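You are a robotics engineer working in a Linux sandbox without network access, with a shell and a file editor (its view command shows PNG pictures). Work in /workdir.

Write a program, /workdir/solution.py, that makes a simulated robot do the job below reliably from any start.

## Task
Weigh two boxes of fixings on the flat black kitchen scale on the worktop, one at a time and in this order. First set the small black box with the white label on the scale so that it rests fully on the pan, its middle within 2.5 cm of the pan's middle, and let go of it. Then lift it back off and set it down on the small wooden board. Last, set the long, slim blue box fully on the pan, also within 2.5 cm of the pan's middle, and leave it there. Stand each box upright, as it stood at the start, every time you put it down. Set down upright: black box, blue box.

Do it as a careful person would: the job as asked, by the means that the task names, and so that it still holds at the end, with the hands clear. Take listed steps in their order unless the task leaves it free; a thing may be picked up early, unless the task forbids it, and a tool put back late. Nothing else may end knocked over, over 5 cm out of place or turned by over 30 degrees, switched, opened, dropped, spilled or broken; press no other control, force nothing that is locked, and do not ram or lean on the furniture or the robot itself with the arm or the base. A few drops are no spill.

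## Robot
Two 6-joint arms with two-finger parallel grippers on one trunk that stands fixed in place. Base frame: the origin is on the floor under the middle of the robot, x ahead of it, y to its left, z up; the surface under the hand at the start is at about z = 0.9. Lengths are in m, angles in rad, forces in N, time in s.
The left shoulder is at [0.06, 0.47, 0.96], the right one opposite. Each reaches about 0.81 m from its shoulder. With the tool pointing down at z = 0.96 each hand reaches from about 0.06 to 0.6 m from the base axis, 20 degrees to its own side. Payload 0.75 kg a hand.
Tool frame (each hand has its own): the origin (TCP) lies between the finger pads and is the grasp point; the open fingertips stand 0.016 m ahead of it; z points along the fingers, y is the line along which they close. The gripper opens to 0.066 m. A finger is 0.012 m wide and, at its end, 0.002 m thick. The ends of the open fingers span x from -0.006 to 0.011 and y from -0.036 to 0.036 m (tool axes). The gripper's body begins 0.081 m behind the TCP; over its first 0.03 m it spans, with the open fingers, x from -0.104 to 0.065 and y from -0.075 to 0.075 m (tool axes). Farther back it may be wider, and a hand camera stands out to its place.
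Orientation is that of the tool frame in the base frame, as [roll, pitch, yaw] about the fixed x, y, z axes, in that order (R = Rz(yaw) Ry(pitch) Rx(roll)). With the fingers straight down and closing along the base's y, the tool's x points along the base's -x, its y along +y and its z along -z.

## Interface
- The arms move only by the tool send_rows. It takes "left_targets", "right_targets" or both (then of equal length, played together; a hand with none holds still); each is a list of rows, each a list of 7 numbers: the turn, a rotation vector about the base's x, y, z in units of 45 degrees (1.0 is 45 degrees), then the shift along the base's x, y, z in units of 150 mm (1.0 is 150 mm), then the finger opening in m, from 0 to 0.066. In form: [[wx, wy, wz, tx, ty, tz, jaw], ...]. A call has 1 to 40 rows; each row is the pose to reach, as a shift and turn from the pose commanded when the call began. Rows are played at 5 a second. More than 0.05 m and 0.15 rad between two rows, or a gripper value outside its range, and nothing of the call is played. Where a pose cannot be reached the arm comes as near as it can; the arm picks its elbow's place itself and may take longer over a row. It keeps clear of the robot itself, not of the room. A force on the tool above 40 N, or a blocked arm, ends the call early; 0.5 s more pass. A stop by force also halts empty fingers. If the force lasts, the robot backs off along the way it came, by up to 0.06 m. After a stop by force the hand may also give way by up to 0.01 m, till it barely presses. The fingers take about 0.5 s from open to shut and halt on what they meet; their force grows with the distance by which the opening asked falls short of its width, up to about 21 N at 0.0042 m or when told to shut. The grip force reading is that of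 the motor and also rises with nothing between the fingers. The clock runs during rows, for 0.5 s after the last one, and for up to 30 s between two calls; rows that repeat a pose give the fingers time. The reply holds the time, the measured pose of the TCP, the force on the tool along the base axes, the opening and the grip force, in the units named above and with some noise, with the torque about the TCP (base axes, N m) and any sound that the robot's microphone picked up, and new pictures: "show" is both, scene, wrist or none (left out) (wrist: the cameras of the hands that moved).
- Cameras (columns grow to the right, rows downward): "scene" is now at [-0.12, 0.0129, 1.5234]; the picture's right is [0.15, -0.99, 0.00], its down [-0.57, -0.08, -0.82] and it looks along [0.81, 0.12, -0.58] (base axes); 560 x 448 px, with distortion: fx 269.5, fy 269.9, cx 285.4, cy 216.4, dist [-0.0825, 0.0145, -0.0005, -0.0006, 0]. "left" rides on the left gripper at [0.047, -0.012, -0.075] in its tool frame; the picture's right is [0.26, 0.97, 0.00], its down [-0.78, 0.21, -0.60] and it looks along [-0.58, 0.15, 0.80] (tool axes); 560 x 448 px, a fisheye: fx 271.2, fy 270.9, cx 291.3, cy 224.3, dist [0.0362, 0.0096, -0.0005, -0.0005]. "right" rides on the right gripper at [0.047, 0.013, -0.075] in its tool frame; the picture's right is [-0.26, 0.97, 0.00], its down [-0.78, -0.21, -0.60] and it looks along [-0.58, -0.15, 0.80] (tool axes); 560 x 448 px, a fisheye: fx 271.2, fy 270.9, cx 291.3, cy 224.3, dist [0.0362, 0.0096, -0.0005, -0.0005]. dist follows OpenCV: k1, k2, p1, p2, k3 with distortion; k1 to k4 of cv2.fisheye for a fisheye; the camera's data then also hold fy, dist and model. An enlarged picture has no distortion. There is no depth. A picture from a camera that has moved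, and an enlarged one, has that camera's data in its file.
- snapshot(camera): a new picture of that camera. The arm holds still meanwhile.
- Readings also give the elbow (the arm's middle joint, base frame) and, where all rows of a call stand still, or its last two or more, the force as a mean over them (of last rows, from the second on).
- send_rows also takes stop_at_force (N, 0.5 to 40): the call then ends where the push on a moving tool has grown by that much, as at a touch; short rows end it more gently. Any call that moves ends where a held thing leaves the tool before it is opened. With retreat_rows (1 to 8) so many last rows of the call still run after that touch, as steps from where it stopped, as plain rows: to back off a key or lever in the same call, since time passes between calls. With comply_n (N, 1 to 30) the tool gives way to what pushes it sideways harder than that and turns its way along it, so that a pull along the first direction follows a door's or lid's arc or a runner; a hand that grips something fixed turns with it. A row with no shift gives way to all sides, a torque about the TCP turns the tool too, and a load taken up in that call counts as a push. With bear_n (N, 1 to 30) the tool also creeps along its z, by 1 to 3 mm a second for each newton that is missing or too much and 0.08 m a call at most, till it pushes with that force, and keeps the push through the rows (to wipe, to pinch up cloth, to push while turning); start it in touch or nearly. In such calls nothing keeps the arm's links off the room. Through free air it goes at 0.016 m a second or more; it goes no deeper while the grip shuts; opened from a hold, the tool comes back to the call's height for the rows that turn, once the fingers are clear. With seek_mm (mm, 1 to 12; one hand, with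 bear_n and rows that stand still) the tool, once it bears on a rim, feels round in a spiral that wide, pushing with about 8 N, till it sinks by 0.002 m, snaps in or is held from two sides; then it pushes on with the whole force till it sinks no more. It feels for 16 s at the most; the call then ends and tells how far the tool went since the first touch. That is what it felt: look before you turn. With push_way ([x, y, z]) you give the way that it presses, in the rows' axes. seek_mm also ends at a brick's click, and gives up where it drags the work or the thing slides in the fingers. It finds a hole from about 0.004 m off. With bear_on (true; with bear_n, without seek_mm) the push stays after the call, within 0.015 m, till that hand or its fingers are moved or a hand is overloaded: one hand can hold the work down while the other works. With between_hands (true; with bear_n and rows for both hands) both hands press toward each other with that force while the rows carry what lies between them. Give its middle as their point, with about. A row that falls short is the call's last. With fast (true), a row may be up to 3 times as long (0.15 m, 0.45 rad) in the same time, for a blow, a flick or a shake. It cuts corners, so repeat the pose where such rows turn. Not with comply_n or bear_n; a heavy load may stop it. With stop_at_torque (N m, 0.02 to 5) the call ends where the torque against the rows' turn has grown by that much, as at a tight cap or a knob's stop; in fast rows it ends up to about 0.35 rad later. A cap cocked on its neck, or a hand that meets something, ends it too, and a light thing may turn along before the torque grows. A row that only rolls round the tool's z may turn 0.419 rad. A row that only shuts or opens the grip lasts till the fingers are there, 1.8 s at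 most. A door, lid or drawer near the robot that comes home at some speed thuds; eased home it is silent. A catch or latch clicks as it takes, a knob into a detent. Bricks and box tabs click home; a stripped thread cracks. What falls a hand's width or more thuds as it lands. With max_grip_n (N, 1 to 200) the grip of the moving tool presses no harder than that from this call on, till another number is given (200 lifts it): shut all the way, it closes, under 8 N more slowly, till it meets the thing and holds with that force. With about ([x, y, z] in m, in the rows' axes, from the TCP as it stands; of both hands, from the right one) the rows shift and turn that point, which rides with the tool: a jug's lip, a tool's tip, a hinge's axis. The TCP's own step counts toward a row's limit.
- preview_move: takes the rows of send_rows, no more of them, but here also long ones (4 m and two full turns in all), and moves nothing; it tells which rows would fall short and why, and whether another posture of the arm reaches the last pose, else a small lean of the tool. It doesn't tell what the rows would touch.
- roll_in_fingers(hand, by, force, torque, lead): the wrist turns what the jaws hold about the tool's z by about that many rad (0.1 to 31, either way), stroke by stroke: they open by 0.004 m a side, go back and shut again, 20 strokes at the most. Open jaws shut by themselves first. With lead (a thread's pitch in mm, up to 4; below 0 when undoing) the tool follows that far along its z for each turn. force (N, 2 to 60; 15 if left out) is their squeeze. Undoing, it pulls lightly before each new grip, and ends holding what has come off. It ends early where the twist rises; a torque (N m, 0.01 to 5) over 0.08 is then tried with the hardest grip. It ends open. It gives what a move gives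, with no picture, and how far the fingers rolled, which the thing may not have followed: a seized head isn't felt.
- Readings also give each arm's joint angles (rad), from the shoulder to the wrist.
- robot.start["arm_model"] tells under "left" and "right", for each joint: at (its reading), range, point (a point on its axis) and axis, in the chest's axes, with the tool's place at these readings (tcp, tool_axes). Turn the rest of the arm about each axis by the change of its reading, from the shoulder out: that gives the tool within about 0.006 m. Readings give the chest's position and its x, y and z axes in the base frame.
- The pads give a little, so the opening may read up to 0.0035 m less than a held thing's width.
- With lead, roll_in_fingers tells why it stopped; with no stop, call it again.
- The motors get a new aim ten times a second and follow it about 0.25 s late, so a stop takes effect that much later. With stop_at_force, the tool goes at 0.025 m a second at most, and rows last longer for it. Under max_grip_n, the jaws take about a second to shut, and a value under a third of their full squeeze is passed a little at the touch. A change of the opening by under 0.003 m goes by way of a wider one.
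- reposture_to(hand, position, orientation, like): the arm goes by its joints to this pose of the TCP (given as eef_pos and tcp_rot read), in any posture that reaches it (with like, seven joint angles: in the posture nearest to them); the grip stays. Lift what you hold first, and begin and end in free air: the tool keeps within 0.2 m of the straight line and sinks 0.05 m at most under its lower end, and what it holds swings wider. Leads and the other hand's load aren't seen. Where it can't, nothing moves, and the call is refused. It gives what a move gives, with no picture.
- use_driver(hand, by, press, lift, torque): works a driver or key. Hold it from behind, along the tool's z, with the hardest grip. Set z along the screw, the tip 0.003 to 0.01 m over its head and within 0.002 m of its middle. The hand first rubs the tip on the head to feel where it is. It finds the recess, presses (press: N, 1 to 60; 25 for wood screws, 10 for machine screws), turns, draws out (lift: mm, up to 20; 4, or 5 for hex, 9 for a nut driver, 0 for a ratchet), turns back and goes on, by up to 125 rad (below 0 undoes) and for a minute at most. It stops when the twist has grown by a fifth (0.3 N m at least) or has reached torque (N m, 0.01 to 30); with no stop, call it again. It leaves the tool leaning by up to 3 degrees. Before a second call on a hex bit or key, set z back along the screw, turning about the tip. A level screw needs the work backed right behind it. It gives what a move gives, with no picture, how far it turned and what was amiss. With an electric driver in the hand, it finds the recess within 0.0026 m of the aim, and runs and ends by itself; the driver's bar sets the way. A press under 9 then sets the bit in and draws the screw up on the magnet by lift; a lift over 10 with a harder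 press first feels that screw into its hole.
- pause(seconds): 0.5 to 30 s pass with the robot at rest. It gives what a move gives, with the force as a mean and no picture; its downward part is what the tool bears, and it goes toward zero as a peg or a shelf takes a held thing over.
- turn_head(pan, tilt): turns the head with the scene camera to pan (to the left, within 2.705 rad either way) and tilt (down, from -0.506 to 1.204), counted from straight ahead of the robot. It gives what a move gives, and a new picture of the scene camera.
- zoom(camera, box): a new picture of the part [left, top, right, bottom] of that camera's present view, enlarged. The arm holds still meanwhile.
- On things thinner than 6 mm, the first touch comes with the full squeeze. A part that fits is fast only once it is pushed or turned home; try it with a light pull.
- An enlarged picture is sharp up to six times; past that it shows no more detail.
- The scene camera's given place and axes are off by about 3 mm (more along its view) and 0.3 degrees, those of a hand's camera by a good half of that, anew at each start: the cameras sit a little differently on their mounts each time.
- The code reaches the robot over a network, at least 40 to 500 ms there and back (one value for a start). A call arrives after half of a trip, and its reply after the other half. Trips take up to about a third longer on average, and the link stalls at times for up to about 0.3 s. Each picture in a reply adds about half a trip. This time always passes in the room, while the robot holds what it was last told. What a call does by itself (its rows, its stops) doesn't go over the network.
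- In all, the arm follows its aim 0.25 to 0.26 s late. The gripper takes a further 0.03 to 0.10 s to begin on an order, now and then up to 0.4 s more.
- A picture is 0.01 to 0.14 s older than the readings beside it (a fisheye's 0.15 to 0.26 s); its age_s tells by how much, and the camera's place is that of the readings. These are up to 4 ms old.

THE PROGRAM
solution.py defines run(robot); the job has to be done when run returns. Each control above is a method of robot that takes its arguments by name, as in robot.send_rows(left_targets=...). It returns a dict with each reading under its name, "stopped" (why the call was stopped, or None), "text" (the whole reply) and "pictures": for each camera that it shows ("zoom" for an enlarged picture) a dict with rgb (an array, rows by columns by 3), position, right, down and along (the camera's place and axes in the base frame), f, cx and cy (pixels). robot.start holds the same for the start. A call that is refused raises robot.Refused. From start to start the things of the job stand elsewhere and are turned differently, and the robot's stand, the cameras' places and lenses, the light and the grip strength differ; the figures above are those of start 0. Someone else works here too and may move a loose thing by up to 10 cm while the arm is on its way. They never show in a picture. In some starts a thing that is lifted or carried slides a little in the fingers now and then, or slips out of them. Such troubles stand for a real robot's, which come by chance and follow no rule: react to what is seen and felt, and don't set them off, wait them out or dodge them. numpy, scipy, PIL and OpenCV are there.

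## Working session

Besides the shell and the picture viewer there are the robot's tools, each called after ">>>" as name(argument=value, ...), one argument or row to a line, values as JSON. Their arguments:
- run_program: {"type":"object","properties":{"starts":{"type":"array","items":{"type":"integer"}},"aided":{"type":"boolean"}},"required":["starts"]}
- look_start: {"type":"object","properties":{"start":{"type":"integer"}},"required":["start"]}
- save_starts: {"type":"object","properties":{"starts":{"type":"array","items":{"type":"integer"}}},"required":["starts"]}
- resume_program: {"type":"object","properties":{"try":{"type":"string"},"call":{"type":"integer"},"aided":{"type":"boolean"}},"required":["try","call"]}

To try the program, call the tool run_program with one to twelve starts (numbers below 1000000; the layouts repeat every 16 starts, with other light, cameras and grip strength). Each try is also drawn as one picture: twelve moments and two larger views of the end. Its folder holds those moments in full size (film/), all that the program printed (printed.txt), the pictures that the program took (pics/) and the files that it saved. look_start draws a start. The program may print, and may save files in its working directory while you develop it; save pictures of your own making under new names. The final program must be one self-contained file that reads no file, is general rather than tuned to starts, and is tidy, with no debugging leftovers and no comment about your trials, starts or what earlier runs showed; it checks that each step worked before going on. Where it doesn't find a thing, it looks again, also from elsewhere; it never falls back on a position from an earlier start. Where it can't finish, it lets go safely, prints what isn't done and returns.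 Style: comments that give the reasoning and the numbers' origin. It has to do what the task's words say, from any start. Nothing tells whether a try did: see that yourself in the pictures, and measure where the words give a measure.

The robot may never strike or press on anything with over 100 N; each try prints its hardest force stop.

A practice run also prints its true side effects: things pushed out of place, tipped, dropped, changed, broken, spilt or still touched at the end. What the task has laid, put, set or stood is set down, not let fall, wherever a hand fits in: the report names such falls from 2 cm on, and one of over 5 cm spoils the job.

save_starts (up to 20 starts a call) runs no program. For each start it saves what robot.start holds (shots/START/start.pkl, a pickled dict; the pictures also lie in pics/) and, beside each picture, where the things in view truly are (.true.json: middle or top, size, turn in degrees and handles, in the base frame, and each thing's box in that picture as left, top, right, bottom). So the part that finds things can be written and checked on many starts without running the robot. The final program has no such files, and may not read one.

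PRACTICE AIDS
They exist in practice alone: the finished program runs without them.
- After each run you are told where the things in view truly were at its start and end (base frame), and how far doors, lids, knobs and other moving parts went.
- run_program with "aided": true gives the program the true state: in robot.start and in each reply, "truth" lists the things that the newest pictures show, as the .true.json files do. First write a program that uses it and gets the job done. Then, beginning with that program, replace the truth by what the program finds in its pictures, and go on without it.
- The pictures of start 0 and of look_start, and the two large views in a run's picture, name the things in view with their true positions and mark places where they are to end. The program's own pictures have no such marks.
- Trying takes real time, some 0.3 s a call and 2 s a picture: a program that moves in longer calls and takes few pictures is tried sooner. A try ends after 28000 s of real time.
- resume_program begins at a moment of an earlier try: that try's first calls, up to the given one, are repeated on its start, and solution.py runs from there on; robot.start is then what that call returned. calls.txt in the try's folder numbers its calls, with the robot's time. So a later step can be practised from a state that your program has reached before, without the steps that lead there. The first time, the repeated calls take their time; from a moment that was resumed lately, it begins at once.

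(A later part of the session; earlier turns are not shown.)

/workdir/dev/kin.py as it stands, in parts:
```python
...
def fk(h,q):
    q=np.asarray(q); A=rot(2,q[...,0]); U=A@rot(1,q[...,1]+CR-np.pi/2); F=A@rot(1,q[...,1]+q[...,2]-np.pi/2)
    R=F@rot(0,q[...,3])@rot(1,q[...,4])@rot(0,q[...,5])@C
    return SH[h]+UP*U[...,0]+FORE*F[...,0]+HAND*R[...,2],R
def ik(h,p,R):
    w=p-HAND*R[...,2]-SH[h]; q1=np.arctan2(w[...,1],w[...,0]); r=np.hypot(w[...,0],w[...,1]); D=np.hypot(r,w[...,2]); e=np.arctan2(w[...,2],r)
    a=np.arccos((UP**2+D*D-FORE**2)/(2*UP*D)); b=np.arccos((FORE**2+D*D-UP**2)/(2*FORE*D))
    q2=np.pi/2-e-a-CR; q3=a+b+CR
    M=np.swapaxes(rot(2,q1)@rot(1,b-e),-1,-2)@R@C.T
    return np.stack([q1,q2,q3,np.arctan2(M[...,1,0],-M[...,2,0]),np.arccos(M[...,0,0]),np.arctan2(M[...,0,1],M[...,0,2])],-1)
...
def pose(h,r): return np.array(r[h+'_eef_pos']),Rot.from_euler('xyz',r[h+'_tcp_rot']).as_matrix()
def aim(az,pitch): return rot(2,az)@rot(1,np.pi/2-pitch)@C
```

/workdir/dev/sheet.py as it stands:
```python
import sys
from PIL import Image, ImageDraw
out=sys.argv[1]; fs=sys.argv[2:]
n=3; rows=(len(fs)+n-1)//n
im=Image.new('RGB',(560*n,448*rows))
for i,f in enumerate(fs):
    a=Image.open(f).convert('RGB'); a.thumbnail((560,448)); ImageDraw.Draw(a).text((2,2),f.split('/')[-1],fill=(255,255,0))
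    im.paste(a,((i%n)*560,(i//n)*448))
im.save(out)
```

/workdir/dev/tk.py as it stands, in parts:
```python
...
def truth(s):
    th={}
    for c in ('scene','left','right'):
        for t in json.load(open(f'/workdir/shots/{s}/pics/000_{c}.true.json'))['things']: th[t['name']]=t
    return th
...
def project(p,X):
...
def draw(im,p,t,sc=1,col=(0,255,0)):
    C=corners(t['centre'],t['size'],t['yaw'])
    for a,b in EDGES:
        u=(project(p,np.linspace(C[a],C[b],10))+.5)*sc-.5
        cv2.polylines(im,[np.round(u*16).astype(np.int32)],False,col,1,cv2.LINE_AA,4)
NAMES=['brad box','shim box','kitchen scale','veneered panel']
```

View /workdir/pics/s.png

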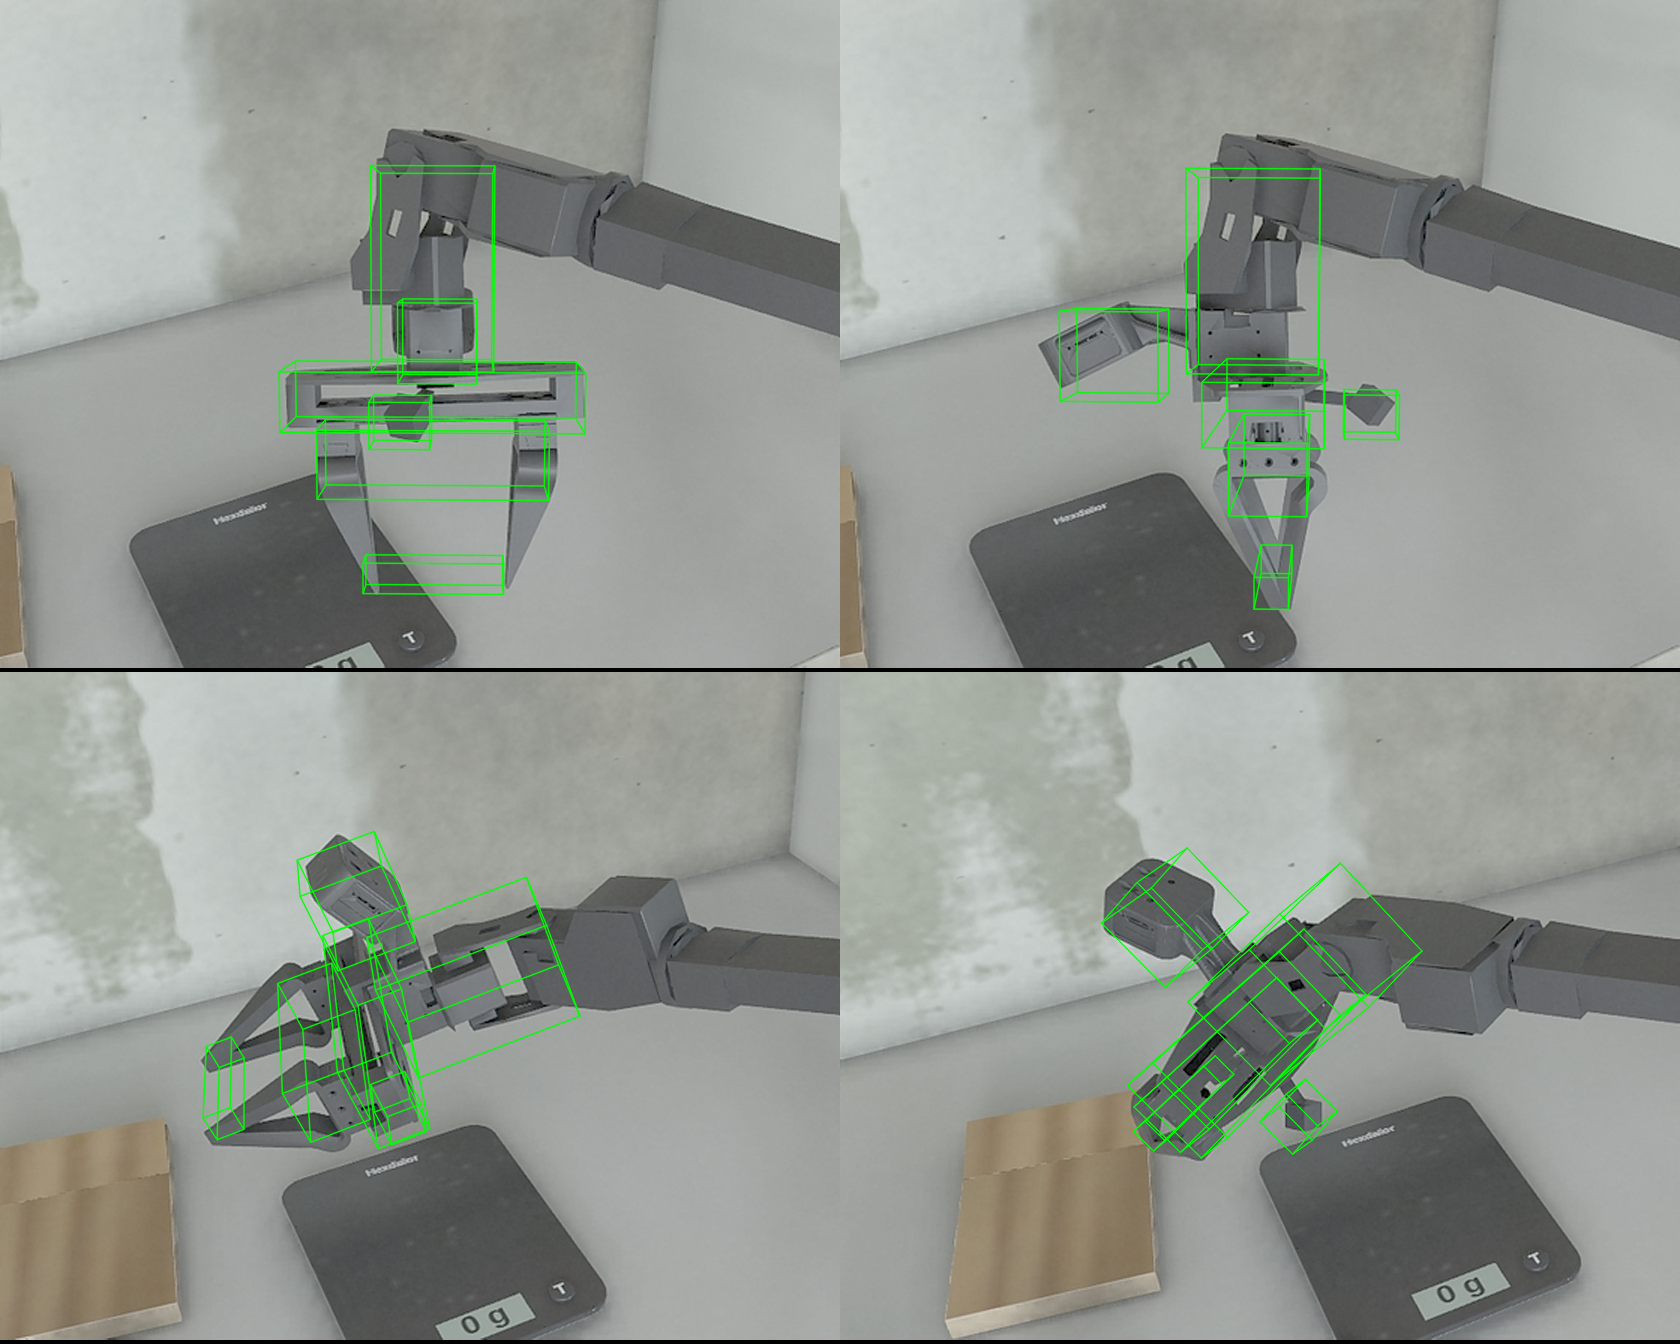

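```bash
cd /workdir; cat dev/kin.py > solution.py; cat >> solution.py <<'E'
POSES=[([.27,-.25,1.17],0.,0.),([.27,-.25,1.17],.9,0.),([.30,-.2,1.17],.8,.5),([.27,-.05,1.2],0,.7),([.25,-.02,1.2],-.5,.5),([.5,-.25,1.12],1.7,.6),([.42,-.2,1.08],.9,.9),([.4,-.35,1.08],.6,.2),([.27,-.25,1.17],0.,0.)]
def run(robot):
    s=robot.start
    log=[('start',s)]
    rows={}; cmd={}
    for h,sg in (('left',1),('right',-1)):
        p=np.array(s[h+'_eef_pos']); sh=np.array([.06,.47*sg,0])
        d=(sh-p); d[2]=0; d/=np.linalg.norm(d)
        a=d*.06+[0,0,.04]
        b=np.array([.27,.43*sg,1.17])-p
        pts=[a*k/3 for k in (1,2,3)]+[a+(b-a)*k/12 for k in range(1,13)]
        rows[h+'_targets']=[[0,0,0,*(q/.15),.066] for q in pts]
        cmd[h]=(p+b,pose(h,s)[1])
    r=robot.send_rows(**rows,show='wrist'); log.append(('park',r))
    def go(h,p,R,jaw=.066,show=True):
        p0,R0=cmd[h]; q0=ik(h,p0,R0); q1=ik(h,np.array(p),R)
        n=int(max(abs(q1-q0)*[1,1,1,.7,.8,.7])/.06)+2
        P,RR=fk(h,np.vstack([np.linspace(q0,q1,n+1)[1:],q1,q1]))
        for k in range(0,n+2,40):
            p0,R0=cmd[h]
            rows=[[*(Rot.from_matrix(b@R0.T).as_rotvec()/(np.pi/4)),*((a-p0)/.15),jaw] for a,b in zip(P[k:k+40],RR[k:k+40])]
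            r=robot.send_rows(**{h+'_targets':rows},show='wrist' if show and k+40>=n+2 else 'none'); cmd[h]=(P[k:k+40][-1],RR[k:k+40][-1])
        r['cmd']=q1
        return r
    r=robot.turn_head(pan=0,tilt=.75); pic=r['pictures']['scene']; log.append(('wide',r))
    for t in r['truth']:
        if t['name'] in ('brad box','shim box','kitchen scale','veneered panel'):
            c=np.array([pic['right'],pic['down'],pic['along']])@(t['centre']-pic['position']); cx,cy=pic['f']*c[0]/c[2]+pic['cx'],pic['f']*c[1]/c[2]+pic['cy']
            half=pic['f']*.21
            log.append((t['name'],robot.zoom(camera='scene',box=[int(cx-half),int(cy-half*.8),int(cx+half),int(cy+half*.8)])))
    for h,sg in (('right',1),('left',-1)):
        for p,az,pi in POSES:
            p=np.array(p)*[1,sg,1]
            if h=='left': p[2]=max(p[2],1.17)
            log.append((h,go(h,p,aim(az*sg,pi))))
        go(h,[.27,-.43*sg,1.17],aim(0,0),show=False)
    pickle.dump(log,open('log.pkl','wb'))
E
cd dev; python3 -c "
import sys; sys.path.insert(0,'..')
from solution import *
for p,az,pi in POSES:
    for z in (p[2],1.17): print(ik('right',np.array([*p[:2],max(z,p[2])]),aim(az,pi)).round(2))
"
```

```text
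[ 0.81 -0.12  1.34 -0.    1.93  0.81]
[ 0.81 -0.12  1.34 -0.    1.93  0.81]
[ 0.81 -0.12  1.34  0.    1.93 -0.09]
[ 0.81 -0.12  1.34  0.    1.93 -0.09]
[ 0.86 -0.27  1.57 -0.03  1.34  0.06]
[ 0.86 -0.27  1.57 -0.03  1.34  0.06]
[ 1.38  0.34  0.78 -0.71  1.8   1.14]
[ 1.38  0.34  0.78 -0.71  1.8   1.14]
[1.36  nan  nan  nan  nan  nan]
[1.36  nan  nan  nan  nan  nan]
[ 0.23  0.42  0.9   0.6   1.72 -1.34]
[ 0.23  0.55  0.5   0.65  1.94 -1.18]
[ 0.51 -0.17  1.95  0.57  0.58 -0.75]
[ 0.51 -0.19  1.67  0.41  0.85 -0.53]
[ 0.31 -0.12  1.66  0.06  1.41 -0.3 ]
[ 0.31 -0.06  1.29  0.06  1.73 -0.28]
[ 0.81 -0.12  1.34 -0.    1.93  0.81]
[ 0.81 -0.12  1.34 -0.    1.93  0.81]/workdir/dev/../solution.py:15: RuntimeWarning: invalid value encountered in arccos
  a=np.arccos((UP**2+D*D-FORE**2)/(2*UP*D)); b=np.arccos((FORE**2+D*D-UP**2)/(2*FORE*D))
```

```bash
cd /workdir; sed -i 's/(\[.25,-.02,1.2\],-.5,.5)/([.3,-.15,1.17],-.5,.5)/' solution.py; cd dev; python3 -c "
import sys; sys.path.insert(0,'..')
from solution import *
Q=[ik('right',np.array([*p[:2],max(1.17,p[2])]),aim(az,pi)) for p,az,pi in POSES]
for a,b in zip(Q,Q[1:]): print(b.round(2),fk('right',np.linspace(a,b,20))[0][:,2].min())
"
```

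```text
[ 0.81 -0.12  1.34  0.    1.93 -0.09] 1.17
[ 0.86 -0.27  1.57 -0.03  1.34  0.06] 1.1649584648523006
[ 1.38  0.34  0.78 -0.71  1.8   1.14] 1.1699999999999995
[ 1.17  0.19  1.03 -0.53  1.92  1.48] 1.17
[ 0.23  0.55  0.5   0.65  1.94 -1.18] 1.1457719070349637
[ 0.51 -0.19  1.67  0.41  0.85 -0.53] 1.17
[ 0.31 -0.06  1.29  0.06  1.73 -0.28] 1.1613319754561167
[ 0.81 -0.12  1.34 -0.    1.93  0.81] 1.1691334712847485
```

>>> run_program(
  starts=[0,1,2,3,4,5,6,7],
  aided=true,
)

```text
start 0: the program ran to its end; ended at 84 s after 26 calls; force stops 0; side effects: none; picture: runs/005_start0/film.png
truly, at the start (base frame, m): brad box middle [0.358, 0.021, 0.942], turned -90.0 degrees; kitchen scale pan top [0.498, -0.23, 0.918], turned -90.0 degrees; veneered panel middle [0.615, -0.01, 0.909], turned -10.0 degrees; shim box middle [0.403, 0.157, 1.01], turned 154.0 degrees; kitchen scale tare button middle [0.394, -0.285, 0.919], slid to -0.0 (shut 0.0, open 0.002); kitchen scale middle [0.48, -0.23, 0.909], turned -90.0 degrees; dishwasher start button middle [0.293, -0.258, 0.78], slid to -0.0 (shut 0.0, open 0.004)
truly, at the end (base frame, m): brad box middle [0.358, 0.021, 0.942], turned -90.0 degrees; kitchen scale pan top [0.498, -0.23, 0.918], turned -90.0 degrees; veneered panel middle [0.615, -0.01, 0.909], turned -10.0 degrees; shim box middle [0.403, 0.157, 1.01], turned 154.0 degrees; kitchen scale tare button middle [0.394, -0.285, 0.919], slid to -0.0 (shut 0.0, open 0.002); kitchen scale middle [0.48, -0.23, 0.909], turned -90.0 degrees; dishwasher start button middle [0.293, -0.258, 0.78], slid to -0.0 (shut 0.0, open 0.004); screw clamp middle [0.599, 0.592, 1.476], turned -90.0 degrees; screw clamp middle [0.599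, 0.238, 1.471], turned -90.0 degrees
truly, parts that move: kitchen scale tare button slides from 0 (shut) to 2 (open) mm: -0 at the start, -0 to -0 on the way, -0 at the end; dishwasher start button slides from 0 (shut) to 4 (open) mm: -0 at the start, -0 to -0 on the way, -0 at the end; clamp pad slides from -12 (shut) to 8 (open) mm: 0.1 at the start, 0.1 to 0.1 on the way, 0.1 at the end; clamp arm slides from -31 (shut) to 55 (open) mm: 0 at the start, 0 to 0 on the way, 0 at the end; clamp handle turns from -2160 (shut) to 1440 (open) degrees: 21.6 at the start, 21.6 to 21.6 on the way, 21.6 at the end; clamp arm slides from -31 (shut) to 65 (open) mm: 0 at the start, 0 to 0 on the way, 0 at the end

start 1: the program ran to its end; ended at 90 s after 25 calls; force stops 0; side effects: none; picture: runs/005_start1/film.png
truly, at the start (base frame, m): brad box middle [0.346, 0.084, 0.942], turned -90.0 degrees; kitchen scale pan top [0.491, -0.08, 0.918], turned -90.0 degrees; veneered panel middle [0.587, 0.219, 0.909], turned -179.0 degrees; shim box middle [0.369, 0.22, 1.01], turned 115.0 degrees; kitchen scale tare button middle [0.387, -0.135, 0.919], slid to -0.0 (shut 0.0, open 0.002); kitchen scale middle [0.473, -0.08, 0.909], turned -90.0 degrees; dishwasher start button middle [0.293, -0.108, 0.78], slid to -0.0 (shut 0.0, open 0.004)
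truly, at the end (base frame, m): brad box middle [0.346, 0.084, 0.942], turned -90.0 degrees; kitchen scale pan top [0.491, -0.08, 0.918], turned -90.0 degrees; veneered panel middle [0.587, 0.219, 0.909], turned -179.0 degrees; shim box middle [0.369, 0.22, 1.01], turned 115.0 degrees; screw clamp middle [0.599, 0.388, 1.471], turned -90.0 degrees; kitchen scale tare button middle [0.387, -0.135, 0.919], slid to -0.0 (shut 0.0, open 0.002)
truly, parts that move: kitchen scale tare button slides from 0 (shut) to 2 (open) mm: -0 at the start, -0 to -0 on the way, -0 at the end; dishwasher start button slides from 0 (shut) to 4 (open) mm: -0 at the start, -0 to -0 on the way, -0 at the end; clamp pad slides from -12 (shut) to 8 (open) mm: 0.1 at the start, 0.1 to 0.1 on the way, 0.1 at the end; clamp arm slides from -31 (shut) to 55 (open) mm: 0 at the start, 0 to 0 on the way, 0 at the end

start 2: the program ran to its end; ended at 84 s after 25 calls; force stops 0; side effects: none; picture: runs/005_start2/film.png
truly, at the start (base frame, m): brad box middle [0.406, 0.009, 0.942], turned -90.0 degrees; kitchen scale pan top [0.498, -0.127, 0.918], turned -90.0 degrees; veneered panel middle [0.603, 0.141, 0.909], turned 42.0 degrees; shim box middle [0.383, 0.24, 1.01], turned -134.0 degrees; kitchen scale tare button middle [0.394, -0.182, 0.919], slid to -0.0 (shut 0.0, open 0.002); kitchen scale middle [0.48, -0.127, 0.909], turned -90.0 degrees; dishwasher start button middle [0.343, -0.208, 0.78], slid to -0.0 (shut 0.0, open 0.004)
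truly, at the end (base frame, m): brad box middle [0.406, 0.009, 0.942], turned -90.0 degrees; kitchen scale pan top [0.498, -0.127, 0.918], turned -90.0 degrees; veneered panel middle [0.603, 0.141, 0.909], turned 42.0 degrees; shim box middle [0.383, 0.24, 1.01], turned -134.0 degrees; kitchen scale tare button middle [0.394, -0.182, 0.919], slid to -0.0 (shut 0.0, open 0.002)
truly, parts that move: kitchen scale tare button slides from 0 (shut) to 2 (open) mm: -0 at the start, -0 to -0 on the way, -0 at the end; dishwasher start button slides from 0 (shut) to 4 (open) mm: -0 at the start, -0 to -0 on the way, -0 at the end; clamp pad slides from -12 (shut) to 8 (open) mm: 0.1 at the start, 0.1 to 0.1 on the way, 0.1 at the end; clamp arm slides from -31 (shut) to 55 (open) mm: 0 at the start, 0 to 0 on the way, 0 at the end

start 3: the program ran to its end; ended at 83 s after 26 calls; force stops 0; side effects: none; picture: runs/005_start3/film.png
truly, at the start (base frame, m): brad box middle [0.427, 0.024, 0.942], turned -90.0 degrees; kitchen scale pan top [0.498, -0.14, 0.918], turned -90.0 degrees; veneered panel middle [0.704, 0.141, 0.909], turned 152.0 degrees; shim box middle [0.358, 0.117, 1.01], turned 49.0 degrees; kitchen scale tare button middle [0.394, -0.195, 0.919], slid to -0.0 (shut 0.0, open 0.002); kitchen scale middle [0.48, -0.14, 0.909], turned -90.0 degrees; dishwasher start button middle [0.343, -0.058, 0.78], slid to -0.0 (shut 0.0, open 0.004)
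truly, at the end (base frame, m): brad box middle [0.427, 0.024, 0.942], turned -90.0 degrees; kitchen scale pan top [0.498, -0.14, 0.918], turned -90.0 degrees; veneered panel middle [0.704, 0.141, 0.909], turned 152.0 degrees; shim box middle [0.358, 0.117, 1.01], turned 49.0 degrees; kitchen scale tare button middle [0.394, -0.195, 0.919], slid to -0.0 (shut 0.0, open 0.002); screw clamp middle [0.649, 0.438, 1.471], turned -90.0 degrees; kitchen scale middle [0.48, -0.14, 0.909], turned -90.0 degrees
truly, parts that move: kitchen scale tare button slides from 0 (shut) to 2 (open) mm: -0 at the start, -0 to -0 on the way, -0 at the end; dishwasher start button slides from 0 (shut) to 4 (open) mm: -0 at the start, -0 to -0 on the way, -0 at the end; clamp pad slides from -12 (shut) to 8 (open) mm: 0.1 at the start, 0.1 to 0.1 on the way, 0.1 at the end; clamp arm slides from -31 (shut) to 55 (open) mm: 0 at the start, 0 to 0 on the way, 0 at the end

start 4: the program ran to its end; ended at 95 s after 26 calls; force stops 0; side effects: none; picture: runs/005_start4/film.png
truly, at the start (base frame, m): brad box middle [0.347, -0.162, 0.942], turned -90.0 degrees; kitchen scale pan top [0.448, -0.307, 0.918], turned -90.0 degrees; veneered panel middle [0.635, -0.186, 0.909], turned -101.0 degrees; shim box middle [0.365, -0.054, 1.01], turned -92.0 degrees; kitchen scale tare button middle [0.344, -0.362, 0.919], slid to -0.0 (shut 0.0, open 0.002); kitchen scale middle [0.43, -0.307, 0.909], turned -90.0 degrees; dishwasher start button middle [0.293, -0.258, 0.78], slid to -0.0 (shut 0.0, open 0.004)
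truly, at the end (base frame, m): brad box middle [0.347, -0.162, 0.942], turned -90.0 degrees; kitchen scale pan top [0.448, -0.307, 0.918], turned -90.0 degrees; veneered panel middle [0.635, -0.186, 0.909], turned -101.0 degrees; shim box middle [0.365, -0.054, 1.01], turned -92.0 degrees; kitchen scale tare button middle [0.344, -0.362, 0.919], slid to -0.0 (shut 0.0, open 0.002); kitchen scale middle [0.43, -0.307, 0.909], turned -90.0 degrees; dishwasher start button middle [0.293, -0.258, 0.78], slid to -0.0 (shut 0.0, open 0.004); screw clamp middle [0.599, 0.592, 1.476], turned -90.0 degrees; screw clamp middle [0.599, 0.238, 1.471], turned -90.0 degrees
truly, parts that move: kitchen scale tare button slides from 0 (shut) to 2 (open) mm: -0 at the start, -0 to -0 on the way, -0 at the end; dishwasher start button slides from 0 (shut) to 4 (open) mm: -0 at the start, -0 to -0 on the way, -0 at the end; clamp arm slides from -31 (shut) to 55 (open) mm: 0 at the start, 0 to 0 on the way, 0 at the end

start 5: the program ran to its end; ended at 84 s after 25 calls; force stops 0; side effects: none; picture: runs/005_start5/film.png
truly, at the start (base frame, m): brad box middle [0.4, 0.072, 0.942], turned -90.0 degrees; kitchen scale pan top [0.489, -0.08, 0.918], turned -90.0 degrees; veneered panel middle [0.704, 0.128, 0.909], turned -80.0 degrees; shim box middle [0.374, 0.18, 1.01], turned 28.0 degrees; kitchen scale tare button middle [0.385, -0.135, 0.919], slid to -0.0 (shut 0.0, open 0.002); kitchen scale middle [0.471, -0.08, 0.909], turned -90.0 degrees; dishwasher start button middle [0.293, -0.108, 0.78], slid to -0.0 (shut 0.0, open 0.004)
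truly, at the end (base frame, m): brad box middle [0.4, 0.072, 0.942], turned -90.0 degrees; kitchen scale pan top [0.489, -0.08, 0.918], turned -90.0 degrees; veneered panel middle [0.704, 0.128, 0.909], turned -80.0 degrees; shim box middle [0.374, 0.18, 1.01], turned 28.0 degrees; screw clamp middle [0.599, 0.388, 1.471], turned -90.0 degrees; kitchen scale tare button middle [0.385, -0.135, 0.919], slid to -0.0 (shut 0.0, open 0.002)
truly, parts that move: kitchen scale tare button slides from 0 (shut) to 2 (open) mm: -0 at the start, -0 to -0 on the way, -0 at the end; dishwasher start button slides from 0 (shut) to 4 (open) mm: -0 at the start, -0 to -0 on the way, -0 at the end; clamp pad slides from -12 (shut) to 8 (open) mm: 0.1 at the start, 0.1 to 0.1 on the way, 0.1 at the end; clamp arm slides from -31 (shut) to 55 (open) mm: 0 at the start, 0 to 0 on the way, 0 at the end

start 6: the program ran to its end; ended at 88 s after 25 calls; force stops 0; side effects: none; picture: runs/005_start6/film.png
truly, at the start (base frame, m): brad box middle [0.482, 0.033, 0.942], turned -90.0 degrees; kitchen scale pan top [0.548, -0.133, 0.918], turned -90.0 degrees; veneered panel middle [0.641, 0.187, 0.909], turned 72.0 degrees; shim box middle [0.47, 0.167, 1.01], turned 174.0 degrees; kitchen scale tare button middle [0.444, -0.188, 0.919], slid to -0.0 (shut 0.0, open 0.002); kitchen scale middle [0.53, -0.133, 0.909], turned -90.0 degrees; dishwasher start button middle [0.393, -0.258, 0.78], slid to -0.0 (shut 0.0, open 0.004)
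truly, at the end (base frame, m): brad box middle [0.482, 0.033, 0.942], turned -90.0 degrees; kitchen scale pan top [0.548, -0.133, 0.918], turned -90.0 degrees; veneered panel middle [0.641, 0.187, 0.909], turned 72.0 degrees; shim box middle [0.47, 0.167, 1.01], turned 174.0 degrees; kitchen scale tare button middle [0.444, -0.188, 0.919], slid to -0.0 (shut 0.0, open 0.002); dishwasher start button middle [0.393, -0.258, 0.78], slid to -0.0 (shut 0.0, open 0.004)
truly, parts that move: kitchen scale tare button slides from 0 (shut) to 2 (open) mm: -0 at the start, -0 to -0 on the way, -0 at the end; dishwasher start button slides from 0 (shut) to 4 (open) mm: -0 at the start, -0 to -0 on the way, -0 at the end; clamp pad slides from -12 (shut) to 8 (open) mm: 0.1 at the start, 0.1 to 0.1 on the way, 0.1 at the end

start 7: the program ran to its end; ended at 84 s after 26 calls; force stops 0; side effects: none; picture: runs/005_start7/film.png
truly, at the start (base frame, m): brad box middle [0.304, 0.013, 0.942], turned -90.0 degrees; kitchen scale pan top [0.448, -0.172, 0.918], turned -90.0 degrees; veneered panel middle [0.544, 0.089, 0.909], turned 8.0 degrees; shim box middle [0.342, 0.211, 1.01], turned 135.0 degrees; kitchen scale tare button middle [0.344, -0.227, 0.919], slid to -0.0 (shut 0.0, open 0.002); kitchen scale middle [0.43, -0.172, 0.909], turned -90.0 degrees; dishwasher start button middle [0.293, -0.108, 0.78], slid to -0.0 (shut 0.0, open 0.004)
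truly, at the end (base frame, m): brad box middle [0.304, 0.013, 0.942], turned -90.0 degrees; kitchen scale pan top [0.448, -0.172, 0.918], turned -90.0 degrees; veneered panel middle [0.544, 0.089, 0.909], turned 8.0 degrees; shim box middle [0.342, 0.211, 1.01], turned 135.0 degrees; kitchen scale tare button middle [0.344, -0.227, 0.919], slid to -0.0 (shut 0.0, open 0.002); screw clamp middle [0.599, 0.388, 1.471], turned -90.0 degrees; kitchen scale middle [0.43, -0.172, 0.909], turned -90.0 degrees
truly, parts that move: kitchen scale tare button slides from 0 (shut) to 2 (open) mm: -0 at the start, -0 to -0 on the way, -0 at the end; dishwasher start button slides from 0 (shut) to 4 (open) mm: -0 at the start, -0 to -0 on the way, -0 at the end; clamp pad slides from -12 (shut) to 8 (open) mm: 0.1 at the start, 0.1 to 0.1 on the way, 0.1 at the end
```

```bash
cd /workdir; df -h . | tail -1; du -sh runs; cat > dev/t3.py <<'E'
from tk import *
# rectified faces of the things, from the zooms
def face(p,c,yaw,o,u,v,w,h,px=4000):
    R=Rot.from_euler('z',yaw,degrees=True).as_matrix()
    a,b=np.meshgrid(np.arange(-w/2,w/2,1/px),np.arange(-h/2,h/2,1/px))
    X=(np.array(o)+a[...,None]*np.array(u)+b[...,None]*np.array(v))@R.T+c
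    m=project(p,X).astype(np.float32); return cv2.remap(p['rgb'],m[...,0],m[...,1],cv2.INTER_CUBIC)
out=np.zeros((1344,1680,3),np.uint8)
for i,(s,n) in enumerate([(4,'brad box'),(4,'kitchen scale'),(7,'veneered panel'),(4,'shim box')]):
    log=dict(pickle.load(open(f'../runs/005_start{s}/log.pkl','rb'))); th=truth(s)
    p=log[n]['pictures']['zoom']; im=cv2.resize((255*(p['rgb']/255.)**.7).astype(np.uint8),None,fx=1.5,fy=1.5,interpolation=cv2.INTER_CUBIC)
    draw(im,p,th[n],1.5); im=im[:672,:840]
    out[(i//2)*672:(i//2)*672+im.shape[0],(i%2)*840:(i%2)*840+im.shape[1]]=im
Image.fromarray(out).save('../pics/s.png')
np.set_printoptions(precision=2,suppress=True,linewidth=200)
for s in range(8):
    log=dict(pickle.load(open(f'../runs/005_start{s}/log.pkl','rb'))); th=truth(s); p=log['wide']['pictures']['scene']
    ref=np.median(face(p,[.6,0,.9],0,[0,0,0],[1,0,0],[0,1,0],.4,.7,200).reshape(-1,3),0)
    o=[]
    for n in NAMES:
        t=th[n]; p=log[n]['pictures']['zoom']; c=np.median(face(p,t['centre'],t['yaw'],[0,0,t['size'][2]/2*(n!='shim box')],[1,0,0],[0,1,0],t['size'][0]*.7,t['size'][1]*.7,500).reshape(-1,3),0)
        l=np.log((c+5)/(ref+5)); o.append(np.array([l.mean(),l[2]-l[0],l[1]-(l[0]+l[2])/2]))
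    print(s,ref,np.median(p['rgb'].reshape(-1,3),0),*o)
E
cd dev; python3 t3.py
```

```text
/dev/vda        252G  1.7G   80G   3% /
303M	runs
0 [89. 92. 90.] [92. 96. 91.] [-1.09  0.11 -0.02] [-0.45  0.5  -0.18] [-1.17  0.02 -0.01] [-0.41 -0.62  0.07]Traceback (most recent call last):
  File "/workdir/dev/t3.py", line 21, in <module>
    t=th[n]; p=log[n]['pictures']['zoom']; c=np.median(face(p,t['centre'],t['yaw'],[0,0,t['size'][2]/2*(n!='shim box')],[1,0,0],[0,1,0],t['size'][0]*.7,t['size'][1]*.7,500).reshape(-1,3),0)
               ~~~^^^
KeyError: 'kitchen scale'
```

View /workdir/pics/s.png

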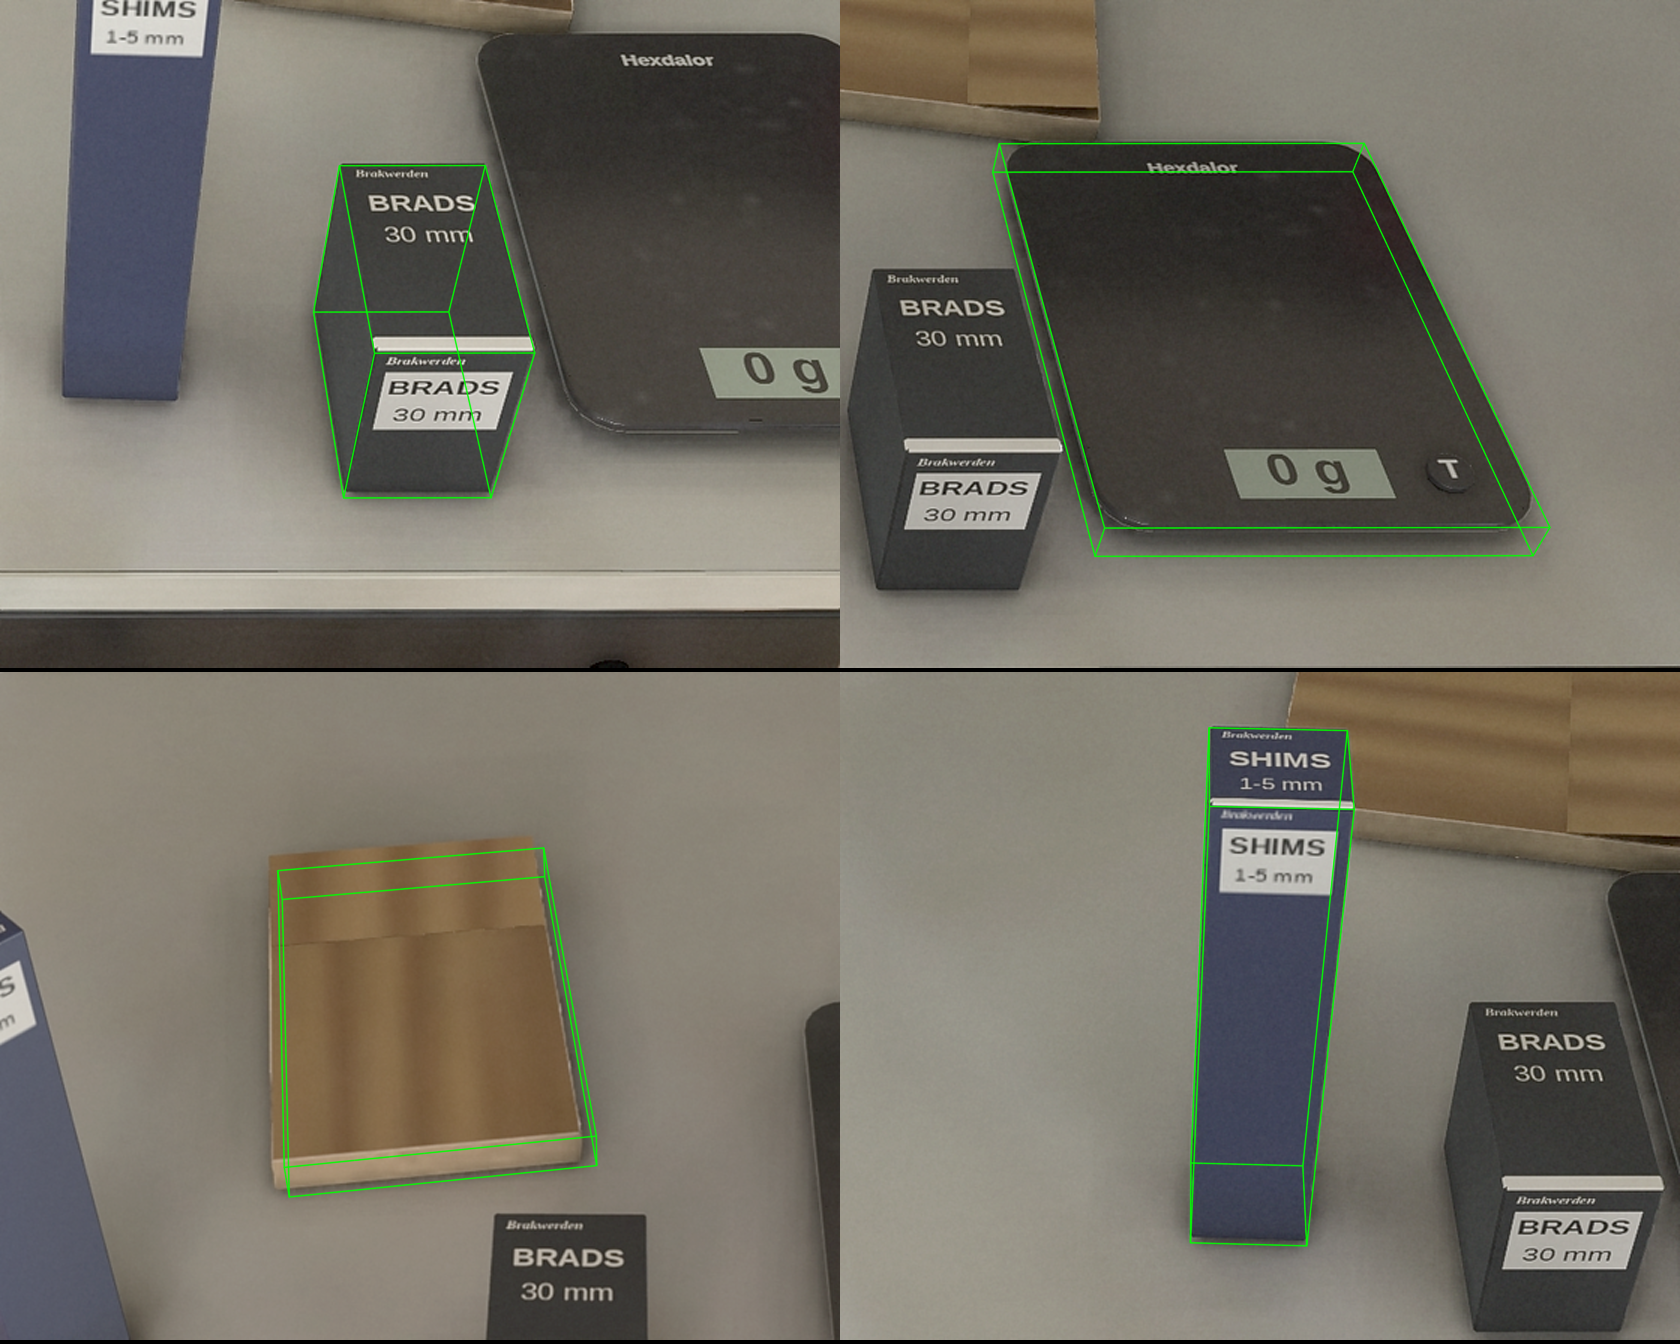

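```bash
cd /workdir; cat > dev/t3.py <<'E'
from tk import *
def face(p,c,yaw,o,u,v,w,h,px=4000):
    R=Rot.from_euler('z',yaw,degrees=True).as_matrix()
    a,b=np.meshgrid(np.arange(-w/2,w/2,1/px),np.arange(-h/2,h/2,1/px))
    X=(np.array(o)+a[...,None]*np.array(u)+b[...,None]*np.array(v))@R.T+c
    m=project(p,X).astype(np.float32); return cv2.remap(p['rgb'],m[...,0],m[...,1],cv2.INTER_CUBIC)
out=np.zeros((1344,1680,3),np.uint8)
s=4;log=dict(pickle.load(open(f'../runs/005_start{s}/log.pkl','rb'))); th=truth(s)
def put(n,o,u,v,w,h,x,y):
    t=th[n]; im=face(log[n]['pictures']['zoom'],t['centre'],t['yaw'],o,u,v,w,h,5000); im=(255*(im/255.)**.7).astype(np.uint8)
    H,W=im.shape[:2]
    for k in range(-15,16):
        c=(255,0,0) if k==0 else (0,200,0)
        for j in range(-15,16): cv2.circle(im,(W//2+k*50,H//2+j*50),1,c if j else (255,0,0),-1)
    out[y:y+H,x:x+W]=im
put('kitchen scale',[0,0,.009],[1,0,0],[0,-1,0],.18,.24,0,0)
put('brad box',[0,-.045,0],[1,0,0],[0,0,-1],.07,.11,920,0)
put('brad box',[0,0,.0425],[1,0,0],[0,-1,0],.07,.11,920,600)
put('shim box',[0,-.02,0],[1,0,0],[0,0,-1],.06,.24,1300,0)
Image.fromarray(out).save('../pics/s.png')
np.set_printoptions(precision=2,suppress=True,linewidth=200)
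for s in range(8):
    log=dict(pickle.load(open(f'../runs/005_start{s}/log.pkl','rb'))); th=truth(s); p=log['wide']['pictures']['scene']
    ref=np.median(face(p,[.6,0,.9],0,[0,0,0],[1,0,0],[0,1,0],.4,.7,200).reshape(-1,3),0)
    o=[]
    for n in NAMES:
        t=th[n]; c=np.median(face(p,t['centre'],t['yaw'],[0,0,t['size'][2]/2*(n!='shim box')],[1,0,0],[0,1,0],t['size'][0]*.7,t['size'][1]*.7,500).reshape(-1,3),0)
        l=np.log((c+5)/(ref+5)); o.append(np.array([l.mean(),l[2]-l[0],l[2]-l[1]]))
    print(s,ref,np.median(log['brad box']['pictures']['zoom']['rgb'].reshape(-1,3),0),*o)
E
cd dev; python3 t3.py; cd ..; python3 dev/sheet.py pics/s2.png $(ls runs/005_start5/pics/*right.png | tail -9) $(ls runs/005_start2/pics/*left.png | tail -6 | head -3)
```

```text
0 [89. 92. 90.] [ 96. 100.  98.] [-1.08  0.13  0.07] [-0.52  0.54  0.43] [-1.17  0.02  0.02] [-0.44 -0.62 -0.37]
1 [104. 103.  87.] [98. 95. 83.] [-1.06  0.11  0.08] [-0.44  0.53  0.46] [-1.13  0.02  0.01] [-0.46 -0.61 -0.36]
2 [84. 76. 63.] [86. 73. 59.] [-1.09  0.08  0.06] [-0.38  0.45  0.36] [-1.18  0.02  0.  ] [-0.37 -0.61 -0.36]
3 [110. 109.  96.] [110. 105.  98.] [-1.11  0.07  0.07] [-0.53  0.43  0.38] [-1.19  0.01  0.03] [-0.41 -0.58 -0.34]
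4 [111. 107.  93.] [72. 68. 69.] [-1.11  0.08  0.08] [-0.77  0.57  0.46] [-1.19 -0.01  0.04] [-0.46 -0.57 -0.33]
5 [102. 101.  94.] [108. 107.  99.] [-1.07  0.11  0.07] [-0.41  0.47  0.39] [-1.11  0.02  0.01] [-0.44 -0.58 -0.34]
6 [86. 93. 88.] [87. 94. 89.] [-1.03  0.1   0.05] [-0.51  0.42  0.37] [-1.14  0.08  0.05] [-0.46 -0.36 -0.11]
7 [109. 101.  88.] [102.  88.  77.] [-1.06  0.09  0.07] [-0.39  0.45  0.33] [-1.15 -0.04  0.  ] [-0.4  -0.6  -0.37]
```

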